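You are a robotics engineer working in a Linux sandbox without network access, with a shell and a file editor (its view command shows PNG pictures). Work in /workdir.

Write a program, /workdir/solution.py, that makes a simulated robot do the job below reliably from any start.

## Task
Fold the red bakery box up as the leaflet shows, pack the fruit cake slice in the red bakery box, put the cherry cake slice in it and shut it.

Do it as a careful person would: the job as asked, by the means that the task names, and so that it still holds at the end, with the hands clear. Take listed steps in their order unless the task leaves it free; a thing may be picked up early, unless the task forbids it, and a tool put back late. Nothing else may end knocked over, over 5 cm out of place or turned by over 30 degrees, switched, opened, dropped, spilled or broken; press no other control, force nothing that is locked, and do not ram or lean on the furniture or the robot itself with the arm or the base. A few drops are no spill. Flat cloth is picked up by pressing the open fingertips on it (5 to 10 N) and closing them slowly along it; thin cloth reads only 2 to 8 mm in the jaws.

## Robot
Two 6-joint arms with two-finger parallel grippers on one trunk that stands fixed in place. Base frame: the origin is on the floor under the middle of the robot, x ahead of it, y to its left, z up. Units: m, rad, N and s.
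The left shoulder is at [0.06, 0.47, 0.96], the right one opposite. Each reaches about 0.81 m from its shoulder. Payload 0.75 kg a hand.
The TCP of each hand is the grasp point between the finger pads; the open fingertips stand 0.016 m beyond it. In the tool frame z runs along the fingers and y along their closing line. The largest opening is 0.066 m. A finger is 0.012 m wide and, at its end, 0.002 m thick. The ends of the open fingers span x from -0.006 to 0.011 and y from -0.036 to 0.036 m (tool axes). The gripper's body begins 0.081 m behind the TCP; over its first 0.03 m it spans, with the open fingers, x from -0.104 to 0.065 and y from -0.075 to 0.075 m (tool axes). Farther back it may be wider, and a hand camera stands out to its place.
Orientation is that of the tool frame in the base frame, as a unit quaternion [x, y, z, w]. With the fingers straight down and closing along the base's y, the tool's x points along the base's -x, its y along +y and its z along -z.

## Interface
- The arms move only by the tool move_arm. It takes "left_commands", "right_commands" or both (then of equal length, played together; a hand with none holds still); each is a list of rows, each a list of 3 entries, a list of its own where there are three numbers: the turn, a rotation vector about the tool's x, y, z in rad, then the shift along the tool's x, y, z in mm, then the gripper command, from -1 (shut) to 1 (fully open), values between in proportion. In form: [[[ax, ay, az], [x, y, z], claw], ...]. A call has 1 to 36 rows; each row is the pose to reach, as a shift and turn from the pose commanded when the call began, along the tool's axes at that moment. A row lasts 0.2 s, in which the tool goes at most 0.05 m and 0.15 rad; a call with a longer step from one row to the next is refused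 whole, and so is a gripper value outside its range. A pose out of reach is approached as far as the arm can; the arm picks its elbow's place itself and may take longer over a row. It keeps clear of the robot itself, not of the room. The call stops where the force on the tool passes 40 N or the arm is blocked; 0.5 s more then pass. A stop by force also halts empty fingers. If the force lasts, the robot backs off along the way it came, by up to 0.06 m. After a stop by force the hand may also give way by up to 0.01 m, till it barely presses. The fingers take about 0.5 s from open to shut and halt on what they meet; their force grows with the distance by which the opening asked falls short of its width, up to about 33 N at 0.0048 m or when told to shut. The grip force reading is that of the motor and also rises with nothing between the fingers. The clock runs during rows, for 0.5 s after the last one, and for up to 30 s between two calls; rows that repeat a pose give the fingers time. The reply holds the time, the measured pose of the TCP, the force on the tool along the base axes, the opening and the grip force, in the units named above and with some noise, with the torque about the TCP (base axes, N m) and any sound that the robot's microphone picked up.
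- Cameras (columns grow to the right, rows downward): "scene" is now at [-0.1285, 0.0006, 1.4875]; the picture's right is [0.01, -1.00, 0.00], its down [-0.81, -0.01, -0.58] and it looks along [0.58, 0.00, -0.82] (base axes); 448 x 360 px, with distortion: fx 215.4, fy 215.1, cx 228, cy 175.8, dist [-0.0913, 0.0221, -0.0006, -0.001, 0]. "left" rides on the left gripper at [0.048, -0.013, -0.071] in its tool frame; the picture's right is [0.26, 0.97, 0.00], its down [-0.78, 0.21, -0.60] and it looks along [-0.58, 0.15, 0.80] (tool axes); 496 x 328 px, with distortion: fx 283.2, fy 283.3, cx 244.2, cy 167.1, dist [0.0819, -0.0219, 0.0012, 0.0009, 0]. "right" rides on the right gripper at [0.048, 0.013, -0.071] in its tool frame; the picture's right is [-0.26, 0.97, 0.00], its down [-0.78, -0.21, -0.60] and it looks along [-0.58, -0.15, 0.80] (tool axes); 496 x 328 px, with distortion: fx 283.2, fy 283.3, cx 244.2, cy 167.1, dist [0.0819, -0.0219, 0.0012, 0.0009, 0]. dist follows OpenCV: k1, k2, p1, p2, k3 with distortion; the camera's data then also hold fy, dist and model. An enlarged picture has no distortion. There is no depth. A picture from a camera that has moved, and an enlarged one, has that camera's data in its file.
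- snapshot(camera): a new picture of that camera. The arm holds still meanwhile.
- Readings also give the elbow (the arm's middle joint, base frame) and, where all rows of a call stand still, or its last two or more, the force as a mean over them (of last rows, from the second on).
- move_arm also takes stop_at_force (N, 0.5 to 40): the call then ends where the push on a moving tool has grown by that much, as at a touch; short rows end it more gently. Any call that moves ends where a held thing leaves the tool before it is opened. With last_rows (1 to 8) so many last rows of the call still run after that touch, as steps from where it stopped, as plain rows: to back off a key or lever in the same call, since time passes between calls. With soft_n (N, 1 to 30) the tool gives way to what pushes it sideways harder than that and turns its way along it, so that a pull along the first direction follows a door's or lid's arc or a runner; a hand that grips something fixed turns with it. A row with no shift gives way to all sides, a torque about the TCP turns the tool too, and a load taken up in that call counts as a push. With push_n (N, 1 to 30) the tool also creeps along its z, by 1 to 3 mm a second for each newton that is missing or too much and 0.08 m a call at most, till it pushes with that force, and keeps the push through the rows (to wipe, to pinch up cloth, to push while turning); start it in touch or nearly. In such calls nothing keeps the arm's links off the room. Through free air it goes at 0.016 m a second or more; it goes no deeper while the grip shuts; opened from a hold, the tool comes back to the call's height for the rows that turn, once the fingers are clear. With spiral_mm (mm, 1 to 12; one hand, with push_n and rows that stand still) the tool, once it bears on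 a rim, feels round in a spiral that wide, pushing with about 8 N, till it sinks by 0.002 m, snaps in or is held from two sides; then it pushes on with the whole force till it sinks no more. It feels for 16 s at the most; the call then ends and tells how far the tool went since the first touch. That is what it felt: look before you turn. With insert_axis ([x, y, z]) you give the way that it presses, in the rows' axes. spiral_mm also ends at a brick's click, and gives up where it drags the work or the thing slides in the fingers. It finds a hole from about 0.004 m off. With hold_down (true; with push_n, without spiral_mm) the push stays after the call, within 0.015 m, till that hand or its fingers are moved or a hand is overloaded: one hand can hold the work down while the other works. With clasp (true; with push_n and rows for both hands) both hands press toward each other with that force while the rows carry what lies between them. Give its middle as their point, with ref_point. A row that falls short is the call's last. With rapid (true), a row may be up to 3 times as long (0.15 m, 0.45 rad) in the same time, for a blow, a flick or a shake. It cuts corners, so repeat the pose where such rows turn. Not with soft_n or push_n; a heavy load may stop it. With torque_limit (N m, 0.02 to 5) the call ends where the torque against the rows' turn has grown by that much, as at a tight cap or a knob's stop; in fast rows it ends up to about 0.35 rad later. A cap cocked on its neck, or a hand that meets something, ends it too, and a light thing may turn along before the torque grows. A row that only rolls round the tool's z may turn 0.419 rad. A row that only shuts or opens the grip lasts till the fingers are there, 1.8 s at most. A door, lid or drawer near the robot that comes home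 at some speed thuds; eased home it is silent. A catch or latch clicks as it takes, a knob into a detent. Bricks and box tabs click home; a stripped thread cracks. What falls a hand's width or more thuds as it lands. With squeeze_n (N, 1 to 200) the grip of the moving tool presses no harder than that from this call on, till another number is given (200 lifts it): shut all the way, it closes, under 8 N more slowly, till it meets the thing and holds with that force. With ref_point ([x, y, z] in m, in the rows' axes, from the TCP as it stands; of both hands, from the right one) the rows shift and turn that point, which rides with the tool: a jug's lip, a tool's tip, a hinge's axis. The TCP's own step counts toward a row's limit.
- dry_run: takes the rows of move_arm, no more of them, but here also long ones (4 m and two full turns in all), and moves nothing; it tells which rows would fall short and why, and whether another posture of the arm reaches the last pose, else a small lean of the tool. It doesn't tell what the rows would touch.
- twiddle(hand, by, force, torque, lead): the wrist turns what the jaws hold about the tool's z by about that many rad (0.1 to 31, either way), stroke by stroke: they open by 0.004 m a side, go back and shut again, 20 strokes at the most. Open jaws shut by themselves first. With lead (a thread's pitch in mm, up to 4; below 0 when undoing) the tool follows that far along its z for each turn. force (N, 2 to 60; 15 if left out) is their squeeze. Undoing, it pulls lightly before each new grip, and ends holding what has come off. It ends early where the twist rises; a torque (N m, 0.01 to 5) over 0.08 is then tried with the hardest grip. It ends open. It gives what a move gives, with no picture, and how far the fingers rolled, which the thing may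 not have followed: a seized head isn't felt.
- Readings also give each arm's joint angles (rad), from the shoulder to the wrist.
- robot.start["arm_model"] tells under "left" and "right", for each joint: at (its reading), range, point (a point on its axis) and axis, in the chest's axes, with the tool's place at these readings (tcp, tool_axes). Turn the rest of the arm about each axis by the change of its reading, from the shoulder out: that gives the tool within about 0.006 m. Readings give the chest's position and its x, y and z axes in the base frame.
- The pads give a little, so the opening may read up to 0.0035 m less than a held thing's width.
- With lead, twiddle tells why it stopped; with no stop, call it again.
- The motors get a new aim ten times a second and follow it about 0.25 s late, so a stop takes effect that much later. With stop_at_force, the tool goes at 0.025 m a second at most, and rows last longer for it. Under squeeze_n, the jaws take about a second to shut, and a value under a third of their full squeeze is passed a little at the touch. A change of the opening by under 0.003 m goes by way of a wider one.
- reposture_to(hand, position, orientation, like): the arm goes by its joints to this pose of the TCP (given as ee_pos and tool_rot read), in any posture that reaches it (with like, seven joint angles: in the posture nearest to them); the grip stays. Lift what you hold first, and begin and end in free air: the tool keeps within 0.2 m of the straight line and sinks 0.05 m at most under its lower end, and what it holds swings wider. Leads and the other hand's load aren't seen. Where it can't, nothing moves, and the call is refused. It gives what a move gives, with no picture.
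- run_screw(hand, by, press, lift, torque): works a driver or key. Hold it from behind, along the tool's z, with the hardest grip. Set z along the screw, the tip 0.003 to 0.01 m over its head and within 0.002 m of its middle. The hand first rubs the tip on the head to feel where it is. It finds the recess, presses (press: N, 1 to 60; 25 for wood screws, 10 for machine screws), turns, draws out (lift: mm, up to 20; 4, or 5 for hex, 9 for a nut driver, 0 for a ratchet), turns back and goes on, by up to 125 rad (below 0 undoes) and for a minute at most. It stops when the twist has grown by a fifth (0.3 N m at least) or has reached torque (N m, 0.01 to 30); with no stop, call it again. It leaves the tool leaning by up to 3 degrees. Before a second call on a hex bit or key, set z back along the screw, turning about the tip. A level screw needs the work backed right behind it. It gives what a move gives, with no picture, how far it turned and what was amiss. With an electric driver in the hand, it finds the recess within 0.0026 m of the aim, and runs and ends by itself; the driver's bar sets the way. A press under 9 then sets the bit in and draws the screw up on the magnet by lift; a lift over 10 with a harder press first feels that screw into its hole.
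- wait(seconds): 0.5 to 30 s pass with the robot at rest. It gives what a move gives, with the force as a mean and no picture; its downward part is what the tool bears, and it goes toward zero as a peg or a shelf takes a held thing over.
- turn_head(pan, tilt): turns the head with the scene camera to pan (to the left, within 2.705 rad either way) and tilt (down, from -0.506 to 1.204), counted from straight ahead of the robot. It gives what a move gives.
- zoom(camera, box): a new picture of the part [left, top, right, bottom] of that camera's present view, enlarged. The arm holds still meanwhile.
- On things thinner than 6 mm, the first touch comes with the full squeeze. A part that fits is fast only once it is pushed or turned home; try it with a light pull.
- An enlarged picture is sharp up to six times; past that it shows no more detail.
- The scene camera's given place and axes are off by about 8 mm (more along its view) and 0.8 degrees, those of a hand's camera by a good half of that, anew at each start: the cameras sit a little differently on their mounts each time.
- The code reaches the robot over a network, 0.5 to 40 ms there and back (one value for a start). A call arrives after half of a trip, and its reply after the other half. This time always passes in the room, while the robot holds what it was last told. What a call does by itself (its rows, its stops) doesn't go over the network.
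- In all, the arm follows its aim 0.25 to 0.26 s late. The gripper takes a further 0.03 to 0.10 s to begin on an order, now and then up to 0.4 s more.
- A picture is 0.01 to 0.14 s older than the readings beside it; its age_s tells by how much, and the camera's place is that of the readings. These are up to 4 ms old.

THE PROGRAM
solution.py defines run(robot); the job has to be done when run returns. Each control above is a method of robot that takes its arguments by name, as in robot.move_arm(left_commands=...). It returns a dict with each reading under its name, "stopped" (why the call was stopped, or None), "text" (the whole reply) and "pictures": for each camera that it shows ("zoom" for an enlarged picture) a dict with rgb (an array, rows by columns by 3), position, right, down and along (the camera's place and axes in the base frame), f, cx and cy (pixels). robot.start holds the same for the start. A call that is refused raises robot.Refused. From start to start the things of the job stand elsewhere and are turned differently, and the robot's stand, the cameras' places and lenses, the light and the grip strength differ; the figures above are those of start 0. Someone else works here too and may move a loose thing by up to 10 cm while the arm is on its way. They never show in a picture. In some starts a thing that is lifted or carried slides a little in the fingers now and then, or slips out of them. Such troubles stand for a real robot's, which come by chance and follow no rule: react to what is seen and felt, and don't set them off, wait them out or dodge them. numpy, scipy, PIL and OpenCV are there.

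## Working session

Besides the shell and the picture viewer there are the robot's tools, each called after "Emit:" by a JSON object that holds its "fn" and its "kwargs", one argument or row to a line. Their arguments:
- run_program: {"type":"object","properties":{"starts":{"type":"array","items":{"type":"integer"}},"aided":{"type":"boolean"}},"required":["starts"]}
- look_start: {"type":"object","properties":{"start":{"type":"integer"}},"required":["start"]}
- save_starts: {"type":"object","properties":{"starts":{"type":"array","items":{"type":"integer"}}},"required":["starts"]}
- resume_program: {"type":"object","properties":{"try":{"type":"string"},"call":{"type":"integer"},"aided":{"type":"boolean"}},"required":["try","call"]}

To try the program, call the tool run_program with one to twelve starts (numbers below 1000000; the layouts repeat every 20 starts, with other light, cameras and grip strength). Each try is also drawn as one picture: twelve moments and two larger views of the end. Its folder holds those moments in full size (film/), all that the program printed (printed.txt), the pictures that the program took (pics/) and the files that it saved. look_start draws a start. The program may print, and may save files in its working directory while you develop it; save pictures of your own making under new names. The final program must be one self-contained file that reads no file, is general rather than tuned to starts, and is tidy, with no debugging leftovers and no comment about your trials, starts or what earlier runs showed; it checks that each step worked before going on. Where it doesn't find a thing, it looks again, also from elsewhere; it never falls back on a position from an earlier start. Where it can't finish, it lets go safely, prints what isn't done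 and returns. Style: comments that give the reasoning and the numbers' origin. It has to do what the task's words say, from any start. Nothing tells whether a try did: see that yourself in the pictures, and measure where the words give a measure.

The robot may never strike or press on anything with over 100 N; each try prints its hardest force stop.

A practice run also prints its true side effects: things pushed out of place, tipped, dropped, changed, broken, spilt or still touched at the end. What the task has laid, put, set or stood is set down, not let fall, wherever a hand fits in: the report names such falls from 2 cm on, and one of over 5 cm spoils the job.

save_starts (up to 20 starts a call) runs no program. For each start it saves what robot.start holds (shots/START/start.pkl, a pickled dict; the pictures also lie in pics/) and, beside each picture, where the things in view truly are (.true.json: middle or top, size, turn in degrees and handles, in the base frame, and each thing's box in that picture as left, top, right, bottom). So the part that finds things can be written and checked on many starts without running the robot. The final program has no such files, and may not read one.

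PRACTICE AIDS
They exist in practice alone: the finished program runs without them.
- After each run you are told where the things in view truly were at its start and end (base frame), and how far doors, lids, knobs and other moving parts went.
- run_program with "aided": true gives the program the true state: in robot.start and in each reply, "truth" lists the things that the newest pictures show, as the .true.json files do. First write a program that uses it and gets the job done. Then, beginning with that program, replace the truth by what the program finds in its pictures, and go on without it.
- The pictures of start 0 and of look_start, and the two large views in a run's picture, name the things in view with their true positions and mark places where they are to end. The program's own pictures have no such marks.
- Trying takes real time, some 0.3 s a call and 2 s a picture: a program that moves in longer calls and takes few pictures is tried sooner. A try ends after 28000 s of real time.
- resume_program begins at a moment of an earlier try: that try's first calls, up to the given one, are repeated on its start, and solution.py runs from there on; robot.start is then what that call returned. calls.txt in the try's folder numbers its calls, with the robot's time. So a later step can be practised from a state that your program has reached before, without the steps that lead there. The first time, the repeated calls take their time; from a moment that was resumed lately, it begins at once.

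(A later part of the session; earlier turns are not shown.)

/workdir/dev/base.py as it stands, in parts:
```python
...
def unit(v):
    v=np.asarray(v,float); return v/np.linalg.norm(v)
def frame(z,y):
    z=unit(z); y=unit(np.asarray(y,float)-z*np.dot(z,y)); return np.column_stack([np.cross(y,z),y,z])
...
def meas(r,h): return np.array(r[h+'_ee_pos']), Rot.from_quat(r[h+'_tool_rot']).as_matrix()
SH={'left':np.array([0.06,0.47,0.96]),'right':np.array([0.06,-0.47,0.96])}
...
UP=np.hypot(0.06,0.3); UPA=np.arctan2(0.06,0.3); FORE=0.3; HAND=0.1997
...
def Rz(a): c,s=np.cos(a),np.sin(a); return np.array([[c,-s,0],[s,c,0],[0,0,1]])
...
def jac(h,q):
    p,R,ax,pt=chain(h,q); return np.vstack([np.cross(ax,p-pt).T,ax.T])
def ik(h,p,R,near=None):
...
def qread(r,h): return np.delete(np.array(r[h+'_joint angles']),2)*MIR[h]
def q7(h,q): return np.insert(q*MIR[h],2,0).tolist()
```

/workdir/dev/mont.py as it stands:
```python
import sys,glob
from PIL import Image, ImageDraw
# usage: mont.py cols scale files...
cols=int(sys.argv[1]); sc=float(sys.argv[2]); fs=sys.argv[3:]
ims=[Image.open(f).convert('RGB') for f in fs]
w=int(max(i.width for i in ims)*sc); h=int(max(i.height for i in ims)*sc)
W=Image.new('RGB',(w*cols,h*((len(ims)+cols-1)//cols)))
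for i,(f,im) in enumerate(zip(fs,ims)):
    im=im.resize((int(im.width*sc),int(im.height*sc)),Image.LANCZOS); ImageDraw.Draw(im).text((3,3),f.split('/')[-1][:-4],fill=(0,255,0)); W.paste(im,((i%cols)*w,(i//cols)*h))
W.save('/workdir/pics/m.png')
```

Emit:
{"fn": "run_program", "kwargs": {
  "starts": [10],
  "aided": true
}}

```text
start 10: the program ran to its end; ended at 247 s after 170 calls; force stops 0; side effects: none; picture: runs/005_start10/film.png
truly, at the start (base frame, m): red bakery box middle [0.508, -0.03, 0.741], turned 3.0 degrees; fruit cake slice middle [0.354, -0.32, 0.76], turned -90.0 degrees; red bakery box inside top [0.508, -0.028, 0.743], turned 3.0 degrees; cherry cake slice middle [0.444, -0.325, 0.76], turned -97.0 degrees; serving board middle [0.399, -0.323, 0.745], turned -93.0 degrees; carousel vane middle [0.452, 0.889, 0.762], turned -87.0 degrees; red bakery box inner wall middle [0.515, -0.187, 0.741], turned to 0.0 degrees (shut 90.0, open 0.0); vane rest middle [0.45, 0.94, 0.75], turned -90.0 degrees; red bakery box wall top middle [0.513, -0.158, 0.741], turned to -0.0 degrees (shut 90.0, open 0.0); red bakery box left front ear middle [0.41, -0.134, 0.741], turned to -0.0 degrees (shut 90.0, open 0.0); red bakery box lid flap middle [0.495, 0.254, 0.741], turned to 0.0 degrees (shut 90.0, open 0.0); red bakery box front wall middle [0.512, -0.129, 0.741], turned to -0.0 degrees (shut 90.0, open 0.0)
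truly, at the end (base frame, m): red bakery box middle [0.508, -0.03, 0.741], turned 3.0 degrees; fruit cake slice middle [0.354, -0.32, 0.76], turned -90.0 degrees; red bakery box inside top [0.508, -0.028, 0.743], turned 3.0 degrees; cherry cake slice middle [0.444, -0.325, 0.76], turned -97.0 degrees; red bakery box lid middle [0.499, 0.165, 0.741], turned to 0.0 degrees (shut 90.0, open 0.0); red bakery box left lid wing middle [0.408, 0.164, 0.741], turned to 0.0 degrees (shut 90.0, open 0.0); red bakery box back wall middle [0.503, 0.07, 0.741], turned to -0.0 degrees (shut 90.0, open 0.0); red bakery box left back ear middle [0.401, 0.065, 0.741], turned to 0.0 degrees (shut 90.0, open 0.0); red bakery box lid flap middle [0.495, 0.254, 0.741], turned to 0.0 degrees (shut 90.0, open 0.0); red bakery box right lid wing middle [0.59, 0.172, 0.741], turned to 0.0 degrees (shut 90.0, open 0.0); red bakery box right back ear middle [0.605, 0.074, 0.741], turned to 0.0 degrees (shut 90.0, open 0.0); red bakery box left side middle [0.406, -0.034, 0.741], turned to -0.0 degrees (shut 90.0, open 0.0); serving board middle [0.399, -0.323, 0.745], turned -93.0 degrees; red bakery box left front ear middle [0.41, -0.134, 0.741], turned to -0.0 degrees (shut 90.0, open 0.0); red bakery box right side middle [0.61, -0.025, 0.741], turned to -0.0 degrees (shut 90.0, open 0.0); red bakery box inner wall middle [0.515, -0.187, 0.741], turned to 0.0 degrees (shut 90.0, open 0.0)
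truly, parts that move: red bakery box inner wall turns from 90 (shut) to 0 (open) degrees: 0 at the start, 0 to 0 on the way, 0 at the end; red bakery box wall top turns from 90 (shut) to 0 (open) degrees: -0 at the start, -0 to -0 on the way, -0 at the end; red bakery box left front ear turns from 90 (shut) to 0 (open) degrees: -0 at the start, -0 to -0 on the way, -0 at the end; red bakery box lid flap turns from 90 (shut) to 0 (open) degrees: 0 at the start, 0 to 0 on the way, 0 at the end; red bakery box front wall turns from 90 (shut) to 0 (open) degrees: -0 at the start, -0 to -0 on the way, -0 at the end; red bakery box left lid wing turns from 90 (shut) to 0 (open) degrees: 0 at the start, 0 to 0 on the way, 0 at the end; red bakery box lid turns from 90 (shut) to 0 (open) degrees: 0 at the start, 0 to 0 on the way, 0 at the end; red bakery box right lid wing turns from 90 (shut) to 0 (open) degrees: 0 at the start, 0 to 0 on the way, 0 at the end
```

```bash
cd /workdir; python3 - <<'E'
import sys; sys.path.insert(0,'/workdir/dev')
from base import *
np.set_printoptions(precision=1)
log=pickle.load(open('runs/005_start10/log.pkl','rb'))
h='right'; pq=None
for i,(c,r) in enumerate(log):
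    qc=ik(h,*c[h],near=qread(r,h)); mp,mR=meas(r,h); qm=qread(r,h)
    if i<22 or 120<=i<152: print(i,'dq',(qc-pq)*1000 if pq is not None else 0,'err',(qm-qc)*1000,'p',(mp-c[h][0])*1000,r[h+'_ft_force'], 'X' if 'short' in r['text'] else '')
    pq=qc
print([i for i,(c,r) in enumerate(log) if 'short' in r['text']])
print(len(log[5][1]['truth']))
E
```

```text
0 dq 0 err [-2.1 43.1 -2.3 -8.6 -4.8 -5.2] p [  0.1  -3.5 -17.9] [13.3, 9.9, -4.2] 
1 dq [0. 0. 0. 0. 0. 0.] err [-2.1 43.1 -2.3 -7.6 -4.8 -3.2] p [ -0.2  -3.6 -17.9] [11.8, 10.1, -4.8] 
2 dq [-13.7   5.   -5.2   8.1   2.4 -20.3] err [ 0.6 36.1  2.9 -4.6 -2.1 -0.9] p [ -3.2  -3.3 -16.9] [7.0, 6.2, -3.2] 
3 dq [-3.3 -4.   7.   0.8 -2.6 -2.5] err [ 2.9 40.1 -2.1 -5.4 -1.5 -1.4] p [ -2.8  -2.3 -16.8] [11.8, 10.9, -2.6] 
4 dq [-5.  -4.   2.4 -3.5 -1.6 -2.6] err [ 0.9 42.2 -3.6 -1.9  0.1 -2.8] p [ -2.6  -1.9 -17.3] [9.6, 8.7, -5.0] 
5 dq [ 0.3  8.3 -6.5  4.2  1.5 -0.2] err [ 0.7 33.9  3.  -3.1 -1.4 -2.7] p [ -3.4  -3.  -15.2] [5.8, 3.2, -4.2] 
6 dq [ 0.3 -7.5  8.5 -2.6 -8.1  4.4] err [-1.6 39.3 -3.5  1.5  6.7 -5. ] p [ -3.   -2.4 -15.9] [12.5, 10.4, -2.3] 
7 dq [-2.6  6.  -9.   1.5  5.2  7.4] err [-1.  33.3  5.5  0.1  1.4 -9.4] p [ -4.1  -3.6 -15.6] [4.5, 3.8, -4.5] 
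8 dq [ 3.2 -3.1  0.2 -0.5 -3.3  8.9] err [-4.2 36.4  5.3  0.5  4.7 -9.3] p [ -3.8  -4.9 -16.5] [0.9, 0.3, -5.5] 
9 dq [ 0.5 -0.8  3.8 -0.3 -6.6 -3.9] err [-0.7 36.3 -0.5 -1.1  3.4 -1.5] p [ -3.3  -2.8 -15.7] [8.4, 5.1, -2.8] 
10 dq [  12.3 -223.4  265.6 -372.2 -285.2 -480.1] err [ 4.  37.7 -4.1  3.1  3.5  3.7] p [ -3.2  -0.3 -14.2] [10.7, 10.1, -1.6] 
11 dq [0. 0. 0. 0. 0. 0.] err [ 2.  35.7 -2.1  3.1  1.5  3.7] p [ -3.3  -0.6 -14.5] [10.4, 10.5, -2.7] 
12 dq [-13.6  12.6 -16.4   4.8  -3.5 -14. ] err [ 3.7 23.   5.3 -1.7  7.   0.6] p [ -4.7  -3.  -11.4] [-6.1, -3.4, -5.5] 
13 dq [ 10.5 -15.2   4.8 -18.5  21.5  40.8] err [ -4.8  35.2   2.5   4.7  -9.6 -13.2] p [ -0.4  -1.8 -14.6] [11.5, 8.2, -4.1] 
14 dq [ 17.3  26.3 -39.7 -10.5  17.8  22.3] err [ -5.1   8.9  16.2   8.3  -9.4 -14.5] p [-3.2 -3.6 -7.9] [-8.1, -8.7, -3.0] 
15 dq [ 15.3 -12.6   5.5   0.    6.9  24.6] err [-0.4 21.5  3.7  3.2  2.7 -9.1] p [ -2.6  -2.5 -10. ] [-0.8, -2.6, -3.0] 
16 dq [ -0.5 -20.3  22.1 -16.6 -27.7  10. ] err [ 1.1 41.8 -6.4  0.8  7.4  3.9] p [ -1.7  -1.2 -15.5] [11.6, 10.3, -1.7] 
17 dq [-24.5  13.3 -22.6  -1.9  12.6 -12.6] err [ 1.6 26.6 14.1  3.7 -5.1  0.5] p [ -5.1  -2.7 -15.5] [-3.6, -3.2, -6.8] 
18 dq [  6.4  -1.9  13.9 -10.1  -9.3  16.1] err [-1.8 28.4 -0.7  5.8  4.2 -6.6] p [ -2.1  -1.6 -12.2] [7.6, 4.6, -3.1] 
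19 dq [ -1.7 -18.7  21.9 -16.3  -1.2   2.9] err [-0.1 37.1 -0.7  4.1  4.4 -2.5] p [ -2.7  -1.8 -14.6] [11.7, 10.2, -2.0] 
20 dq [  130.     95.4    12.2  -131.6   298.1 -1042.6] err [-4.2  2.8 -5.9  2.7  0.3  3.1] p [1.3 0.3 0.5] [1.6, 0.1, 3.8] 
21 dq [0. 0. 0. 0. 0. 0.] err [-4.2  2.8 -5.9  2.7  2.3  3.1] p [ 1.1 -0.   0.3] [1.2, 1.3, 2.9] 
120 dq [-4.3  4.4 -5.3  1.   0.9 -4.9] err [ 3.2 -1.3 16.3 -0.3 -3.4  4.3] p [-4.8 -2.8 -4.4] [-9.0, -7.4, -3.0] 
121 dq [-4.3  4.4 -5.3  1.   0.9 -4.8] err [ 4.5  0.3 14.6 -1.3 -3.3  6.1] p [-4.8 -2.2 -4.5] [-9.8, -8.9, -3.3] 
122 dq [-4.3  4.5 -5.3  1.   1.  -4.8] err [ 4.8  0.8 13.  -2.2 -0.3  5.9] p [-4.3 -1.9 -4. ] [-8.4, -7.2, -2.1] 
123 dq [-4.2  4.5 -5.4  0.9  1.  -4.7] err [ 4.   3.4  9.3 -3.2 -1.3  6.6] p [-3.9 -1.4 -4.2] [-10.1, -6.5, -2.3] 
124 dq [-4.2  4.5 -5.4  0.9  1.  -4.7] err [ 3.2  1.9  9.8 -4.1  0.7  6.3] p [-3.7 -1.9 -3.6] [-10.3, -7.3, -3.1] 
125 dq [-4.1  4.5 -5.5  0.9  1.  -4.6] err [ 2.4  1.4 12.2 -3.  -0.3  3.9] p [-4.1 -2.8 -4.2] [-9.5, -8.3, -3.0] 
126 dq [-4.1  4.5 -5.5  0.9  1.1 -4.6] err [ 1.5  3.9 10.7 -1.9  0.6  1.5] p [-3.2 -3.  -4.5] [-9.7, -7.5, -1.6] 
127 dq [-4.1  4.5 -5.5  0.9  1.1 -4.5] err [ 3.6 -0.6 14.2 -2.8 -0.5  4.1] p [-4.4 -2.9 -4.3] [-10.2, -7.6, -2.3] 
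128 dq [ 4.1 -4.5  5.5 -0.9 -1.1  4.5] err [-2.5  4.9  8.7 -1.9  0.6 -2.5] p [-2.1 -3.1 -4.7] [-4.2, -4.6, -1.2] 
129 dq [ 4.1 -4.5  5.5 -0.9 -1.1  4.6] err [-2.6  9.4  3.2 -1.   1.7 -5.1] p [-0.7 -2.5 -4.7] [1.4, 0.4, 0.2] 
130 dq [ 4.1 -4.5  5.5 -0.9 -1.   4.6] err [ 0.2 13.9 -0.2 -0.1  2.7 -0.7] p [-1.  -1.2 -5.4] [6.3, 4.7, 2.1] 
131 dq [ 4.2 -4.5  5.4 -0.9 -1.   4.7] err [-1.  18.4  1.3  0.8  3.7 -2.4] p [-1.3 -1.7 -6.9] [7.9, 4.8, 0.9] 
132 dq [ 4.2 -4.5  5.4 -0.9 -1.   4.7] err [-0.2 22.8 -3.   1.8  4.7 -1.1] p [-1.1 -1.1 -7.6] [9.8, 7.2, -0.5] 
133 dq [ 4.3 -4.5  5.3 -1.  -1.   4.8] err [ 0.5 27.3 -2.4  0.7  5.7  1.1] p [-1.3 -0.8 -9. ] [10.1, 8.6, -0.1] 
134 dq [ 4.3 -4.4  5.3 -1.  -0.9  4.8] err [-1.8 31.7 -4.7  1.7  4.6 -2.7] p [ -1.   -1.  -10.1] [10.5, 8.9, -0.5] 
135 dq [ 4.3 -4.4  5.3 -1.  -0.9  4.9] err [ 0.9 33.1 -3.   0.7  4.5 -0.6] p [ -1.7  -1.1 -10.8] [10.0, 8.7, -0.9] 
136 dq [ 4.6  4.2 -5.  -1.1  0.7  5.2] err [ 0.3 27.   2.   0.7  3.8  0.3] p [ -2.3  -2.3 -10.9] [5.6, 2.9, -3.3] 
137 dq [ 4.6  4.2 -5.  -1.   0.8  5.1] err [-3.3 22.7  7.   1.8  3.  -3.9] p [ -2.6  -3.9 -10.8] [0.2, -0.6, -3.8] 
138 dq [ 4.5  4.2 -5.1 -1.   0.8  5.1] err [-1.8 18.5  9.1  0.8  2.3 -2.9] p [-2.8 -3.8 -9.6] [-3.1, -4.2, -4.5] 
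139 dq [ 4.5  4.2 -5.1 -1.   0.8  5. ] err [-1.2 14.3 10.2 -0.2  1.4 -1. ] p [-3.4 -3.4 -8.4] [-4.5, -5.4, -4.3] 
140 dq [ 4.4  4.3 -5.1 -1.   0.8  5. ] err [-2.7 10.   8.4  0.8  0.6 -3. ] p [-2.7 -3.2 -6.6] [-4.7, -7.7, -4.6] 
141 dq [ 4.4  4.3 -5.2 -1.   0.9  4.9] err [-1.1  5.8 10.6 -0.2  0.7 -2.9] p [-2.9 -3.1 -5.6] [-6.5, -7.6, -3.7] 
142 dq [ 4.4  4.3 -5.2 -1.   0.9  4.9] err [-0.4  3.5  9.8  0.8 -0.2 -0.8] p [-3.1 -3.  -4.8] [-8.0, -9.5, -1.7] 
143 dq [ 4.3  4.3 -5.3 -1.   0.9  4.9] err [ 0.3  2.2 12.   0.8 -1.1 -0.7] p [-3.6 -2.9 -4.9] [-7.7, -9.6, -2.3] 
144 dq [-4.3 -4.3  5.3  1.  -0.9 -4.9] err [ 4.6  6.5  6.8 -0.2 -0.2  4.2] p [-3.4 -0.8 -4.8] [-4.6, -3.0, -0.9] 
145 dq [-4.4 -4.3  5.2  1.  -0.9 -4.9] err [ 3.9 10.8  1.6 -1.2  0.7  6.1] p [-2.3 -0.3 -5.2] [1.7, 2.6, 1.1] 
146 dq [-4.4 -4.3  5.2  1.  -0.9 -4.9] err [ 4.3 15.  -3.6 -2.2  1.6  8. ] p [-1.4  0.8 -5.1] [4.3, 6.0, 2.4] 
147 dq [-4.4 -4.3  5.1  1.  -0.8 -5. ] err [ 3.8 19.3 -1.8 -3.2  2.4  4. ] p [-1.1 -0.2 -6.6] [5.9, 8.4, 1.2] 
148 dq [-4.5 -4.2  5.1  1.  -0.8 -5. ] err [ 5.2 23.5 -3.9 -4.2  3.3  5.1] p [-1.4 -0.3 -8. ] [7.0, 7.8, -0.6] 
149 dq [-4.5 -4.2  5.1  1.  -0.8 -5.1] err [ 5.7 27.7 -5.  -4.2  4.   9.1] p [-1.6  0.6 -9.1] [7.4, 8.5, 1.0] 
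150 dq [-4.6 -4.2  5.   1.  -0.8 -5.1] err [ 5.3 32.  -3.  -3.3  4.8  7.3] p [ -2.   -0.2 -10.5] [8.9, 10.2, -1.4] 
151 dq [-4.6 -4.2  5.   1.1 -0.7 -5.2] err [ 4.9 33.1 -5.  -4.3  4.5  5.4] p [ -1.7  -0.2 -10.5] [9.2, 10.0, -1.4] 
[]
16
```

```bash
cd /workdir; cat > dev/sysid.py <<'E'
import sys; sys.path.insert(0,'/workdir/dev')
from base import *
np.set_printoptions(precision=2)
log=pickle.load(open(sys.argv[1],'rb'))
for h in SH:
    E=[];T=[];Q=[];DQ=[];QC=[]
    for i,(c,r) in enumerate(log):
        qm=qread(r,h); qm=ik(h,*meas(r,h),near=qm); qc=ik(h,*c[h],near=qm)
        E.append(qm-qc); T.append(jac(h,qm).T@np.r_[r[h+'_ft_force'],r[h+'_torque']]); Q.append(qm)
    E,T,Q=map(np.array,(E,T,Q)); DQ=np.vstack([np.zeros(6),np.diff(Q,axis=0)])
    G=np.array([[jac(h,q)[2,1],jac(h,q)[2,2],jac(h,q)[2,3],jac(h,q)[2,4],np.sin(q[1]+UPA)*UP,np.cos(q[1]+q[2]-np.pi/2)*FORE] for q in Q])
    print(h)
    for j in range(6):
        g={1:G[:,[1,4]],2:G[:,[1]],3:G[:,[2]],4:G[:,[3]]}.get(j,np.zeros((len(Q),0)))
        A=np.c_[T[:,j],np.ones(len(Q)),g]; x=np.linalg.lstsq(A,E[:,j],rcond=None)[0]
        m=np.abs(DQ[:,j])>0.004
        A2=np.c_[-np.sign(DQ[:,j]),np.ones(len(Q)),g][m]; y=np.linalg.lstsq(A2,E[m,j],rcond=None)[0]
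        print(j,'Kp',1/x[0],x[1:]*1000,'res',np.std(A@x-E[:,j])*1000,'| fric',y*1000,'res',np.std(A2@y-E[m,j])*1000)
E
python3 dev/sysid.py runs/005_start10/log.pkl
```

```text
left
0 Kp 482.6010764674114 [0.46] res 3.1723436017494384 | fric [3.32 0.49] res 1.8426176272436345
1 Kp 204.69869502913008 [ 30.66  28.07 -25.35] res 13.302914148494564 | fric [18.56 22.4  54.8  84.19] res 7.9159350273731235
2 Kp 476.9709085731202 [ -2.08 -31.27] res 3.861243250743787 | fric [  7.16  -5.53 -45.37] res 4.488687773928773
3 Kp -261.04930836381203 [ -0.78 -75.18] res 5.277269543445632 | fric [  2.55  -0.78 -57.73] res 5.233191904032769
4 Kp -755.1596031150522 [-1.35 -0.39] res 5.389584759987954 | fric [ 3.41 -1.16 -2.23] res 4.659168207669362
5 Kp -35.81091843760484 [-0.2] res 6.32404468678213 | fric [2.77 0.47] res 6.338530139245937
right
0 Kp 967.4198959592852 [0.85] res 2.7121345320395838 | fric [2.37 0.95] res 1.8631749851003097
1 Kp 3661.406213700868 [ 46.05  84.25 -25.78] res 14.498150829402434 | fric [ 17.05   8.75 -18.52  36.68] res 5.751594863695579
2 Kp 557.8450164355706 [ 4.94 -5.38] res 4.251801030638439 | fric [7.73 7.83 5.81] res 4.102491939797779
3 Kp -3140.1956186963203 [ -0.12 -52.76] res 4.4978128527496315 | fric [  2.42  -0.12 -46.36] res 5.054975060174144
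4 Kp -1925.9810980947054 [ -0.21 -32.41] res 4.879594318485876 | fric [  3.9   -0.41 -21.61] res 3.975501667425922
5 Kp 734.7594358884477 [0.82] res 5.639470890382467 | fric [3.38 0.9 ] res 5.270740214630884
```

```bash
cd /workdir; cat >> dev/base.py <<'E'
def project(c,P):
    d=np.asarray(P,float)-c['position']; z=d@np.asarray(c['along']); x=d@np.asarray(c['right'])/z; y=d@np.asarray(c['down'])/z
    if 'dist' in c:
        k1,k2,p1,p2,_=c['dist']; r=np.minimum(x*x+y*y,2.5); k=1+k1*r+k2*r*r
        x,y=x*k+2*p1*x*y+p2*(r+2*x*x),y*k+p1*(r+2*y*y)+2*p2*x*y
    return np.stack([c['cx']+c['f']*x,c['cy']+c.get('fy',c['f'])*y],-1)
E
cat > /tmp/rect.py <<'E'
import sys; sys.path.insert(0,'/workdir/dev')
from base import *
c=json.load(open('runs/003_start10/pics/006_zoom.json')); im=cv2.imread('runs/003_start10/pics/006_zoom.png')
S=3
X,Y=np.meshgrid(np.arange(-150,150,1/S),np.arange(-200,330,1/S),indexing='ij')
P=np.stack([X,Y,X*0+3],-1)/1000@Rz(np.radians(2.5)).T+[0.508,-0.03,0.74]
uv=project(c,P).astype(np.float32)
o=cv2.remap(im,uv[...,0],uv[...,1],cv2.INTER_CUBIC)
cv2.imwrite('pics/rect.png',o)
E
cat dev/base.py > solution.py; cat >> solution.py <<'E'
def run(robot):
    log=[]
    def shot(h,p,R):
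        r=robot.reposture_to(hand=h,position=list(p),orientation=Rot.from_matrix(R).as_quat().tolist(),like=q7(h,ik(h,np.array(p),R)))
        s=robot.snapshot(camera=h); log.append((h,r,s['pictures'][h],s.get('truth')))
    def look(h,tgt,d,az,tilt,roll=0):
        a=np.array([np.cos(az),np.sin(az),0]); z=a*np.sin(tilt)+[0,0,-np.cos(tilt)]
        R=frame(z,[-a[1],a[0],0])@Rz(roll); p=np.array(tgt)-d*unit(R@[-0.42,0,0.9])
        try: shot(h,p,R)
        except Exception as e: print('fail',h,tgt,e)
    look('right',[.35,-.4,.74],.25,0.3,0)
    for t,d,az,tilt,roll in [([.44,.19,.74],.22,-.6,-.2,0),([.44,.19,.74],.16,-.6,0,.9),([.44,.19,.74],.16,-.6,0,-.9),([.42,.05,.74],.25,-.9,0,0),([.42,.05,.74],.12,-.9,.3,0),([.42,.05,.74],.12,-.9,.6,.5),([.42,.05,.74],.12,-.9,.6,-.5)]:
        look('left',t,d,az,tilt,roll)
    look('left',[.35,.5,.74],.25,0,0)
    for t,d,az,tilt,roll in [([.42,-.07,.74],.22,.8,-.1,0),([.42,-.07,.74],.16,.8,0,.7),([.42,-.07,.74],.16,.8,0,-.8),([.42,.0,.74],.25,.9,0,0),([.42,-.05,.74],.12,.9,.3,0),([.42,-.05,.74],.12,.9,.6,.5),([.42,-.05,.74],.12,.9,.6,-.5)]:
        look('right',t,d,az,tilt,roll)
    look('right',[.35,-.5,.74],.25,0,0)
    robot.turn_head(pan=0,tilt=0.95)
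    q=robot.snapshot(camera='scene')['pictures']['scene']
    for y in (-.12,0.04,.2):
        u,v=project(q,[.43,y,.74]); log.append(('scene',None,robot.zoom(camera='scene',box=[int(u-45),int(v-36),int(u+45),int(v+36)])['pictures']['zoom'],None))
    pickle.dump(log,open('log.pkl','wb'))
E
```

```text
(no output)
```

Emit:
{"fn": "run_program", "kwargs": {
  "starts": [4],
  "aided": true
}}

```text
start 4: the program ran to its end; ended at 33 s after 39 calls; force stops 0; side effects: none; picture: runs/006_start4/film.png
truly, at the start (base frame, m): red bakery box middle [0.422, -0.005, 0.741], turned -5.0 degrees; fruit cake slice middle [0.386, -0.314, 0.76], turned -114.0 degrees; red bakery box inside top [0.422, -0.003, 0.743], turned -5.0 degrees; cherry cake slice middle [0.466, -0.356, 0.76], turned -121.0 degrees; serving board middle [0.426, -0.335, 0.745], turned -117.0 degrees; red bakery box left back ear middle [0.329, 0.103, 0.741], turned to 0.0 degrees (shut 90.0, open 0.0); red bakery box left side middle [0.32, 0.004, 0.741], turned to -0.0 degrees (shut 90.0, open 0.0); red bakery box inner wall middle [0.408, -0.161, 0.741], turned to 0.0 degrees (shut 90.0, open 0.0); red bakery box back wall middle [0.431, 0.094, 0.741], turned to -0.0 degrees (shut 90.0, open 0.0); red bakery box wall top middle [0.411, -0.133, 0.741], turned to -0.0 degrees (shut 90.0, open 0.0); red bakery box left lid wing middle [0.349, 0.2, 0.741], turned to 0.0 degrees (shut 90.0, open 0.0); red bakery box left front ear middle [0.312, -0.096, 0.741], turned to -0.0 degrees (shut 90.0, open 0.0); red bakery box front wall middle [0.413, -0.104, 0.741], turned to -0.0 degrees (shut 90.0, open 0.0); red bakery box lid middle [0.439, 0.189, 0.741], turned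 to 0.0 degrees (shut 90.0, open 0.0); red bakery box right front ear middle [0.515, -0.114, 0.741], turned to -0.0 degrees (shut 90.0, open 0.0); red bakery box right back ear middle [0.533, 0.085, 0.741], turned to 0.0 degrees (shut 90.0, open 0.0)
truly, at the end (base frame, m): red bakery box middle [0.422, -0.005, 0.741], turned -5.0 degrees; fruit cake slice middle [0.386, -0.314, 0.76], turned -114.0 degrees; red bakery box inside top [0.422, -0.003, 0.743], turned -5.0 degrees; cherry cake slice middle [0.466, -0.356, 0.76], turned -121.0 degrees; serving board middle [0.426, -0.335, 0.745], turned -117.0 degrees; red bakery box lid flap middle [0.447, 0.278, 0.741], turned to 0.0 degrees (shut 90.0, open 0.0); red bakery box left lid wing middle [0.349, 0.2, 0.741], turned to 0.0 degrees (shut 90.0, open 0.0); red bakery box lid middle [0.439, 0.189, 0.741], turned to 0.0 degrees (shut 90.0, open 0.0); red bakery box inner wall middle [0.408, -0.161, 0.741], turned to 0.0 degrees (shut 90.0, open 0.0)
truly, parts that move: red bakery box left back ear turns from 90 (shut) to 0 (open) degrees: 0 at the start, 0 to 0 on the way, 0 at the end; red bakery box left side turns from 90 (shut) to 0 (open) degrees: -0 at the start, -0 to -0 on the way, -0 at the end; red bakery box inner wall turns from 90 (shut) to 0 (open) degrees: 0 at the start, 0 to 0 on the way, 0 at the end; red bakery box back wall turns from 90 (shut) to 0 (open) degrees: -0 at the start, -0 to -0 on the way, -0 at the end; red bakery box wall top turns from 90 (shut) to 0 (open) degrees: -0 at the start, -0 to -0 on the way, -0 at the end; red bakery box left lid wing turns from 90 (shut) to 0 (open) degrees: 0 at the start, 0 to 0 on the way, 0 at the end; red bakery box left front ear turns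 from 90 (shut) to 0 (open) degrees: -0 at the start, -0 to -0 on the way, -0 at the end; red bakery box front wall turns from 90 (shut) to 0 (open) degrees: -0 at the start, -0 to -0 on the way, -0 at the end
```

```bash
cd /workdir; python3 dev/mont.py 4 0.9 $(ls runs/006_start4/pics/*.png | grep -v 000_ | grep -v scene)
```

```text
(no output)
```

View /workdir/pics/m.png

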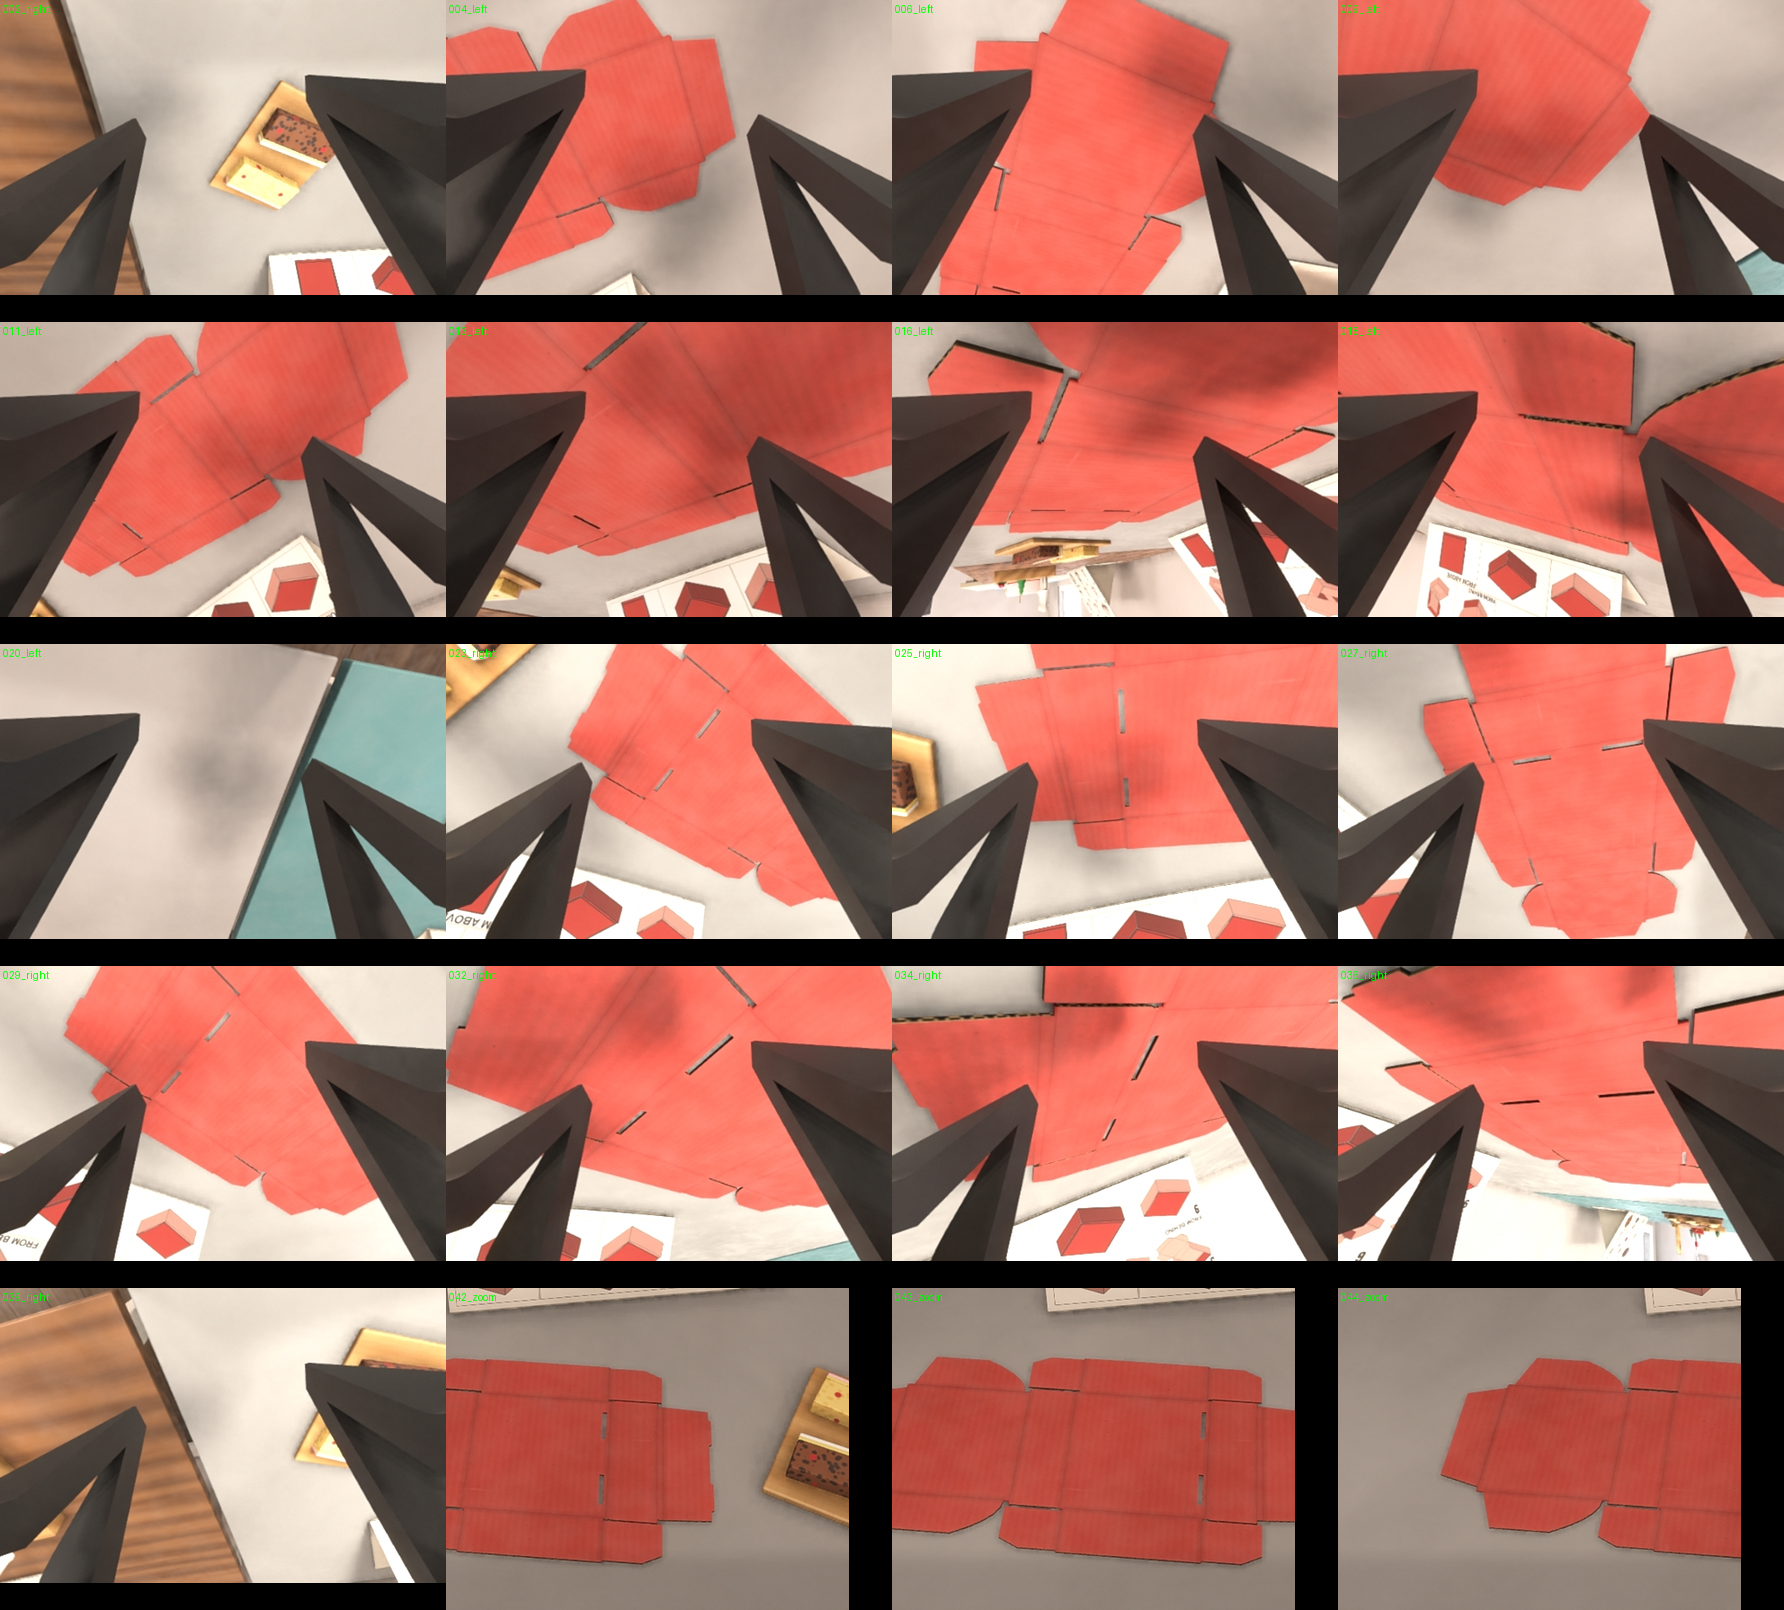

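```bash
cd /workdir; cat > /tmp/rect.py <<'E'
import sys; sys.path.insert(0,'/workdir/dev')
from base import *
log=pickle.load(open('runs/006_start4/log.pkl','rb'))
S=3.4
X,Y=np.meshgrid(np.arange(-150,150,1/S),np.arange(-200,330,1/S),indexing='ij')
P=np.stack([X,Y,X*0+3],-1)/1000@Rz(np.radians(-5.1)).T+[0.422,-0.005,0.74]
out=np.zeros(X.shape+(3,),np.uint8)
for h,r,c,t in log[-3:]:
    uv=project(c,P).astype(np.float32)
    o=cv2.remap(c['rgb'],uv[...,0],uv[...,1],cv2.INTER_CUBIC)
    m=(uv[...,0]>3)&(uv[...,0]<444)&(uv[...,1]>3)&(uv[...,1]<354)
    out[m]=o[m]
out=np.clip((out.astype(float)-20)*1.6,0,255).astype(np.uint8)
for x in range(-150,150,10):
    for y in range(-200,330,10): cv2.circle(out,(int((y+200)*S),int((x+150)*S)),2 if x%50==0 and y%50==0 else 1,(0,255,0) if x%50==0 or y%50==0 else (0,0,255),-1)
cv2.imwrite('pics/m.png',out[...,::-1])
E
python3 /tmp/rect.py
```

```text
(no output)
```

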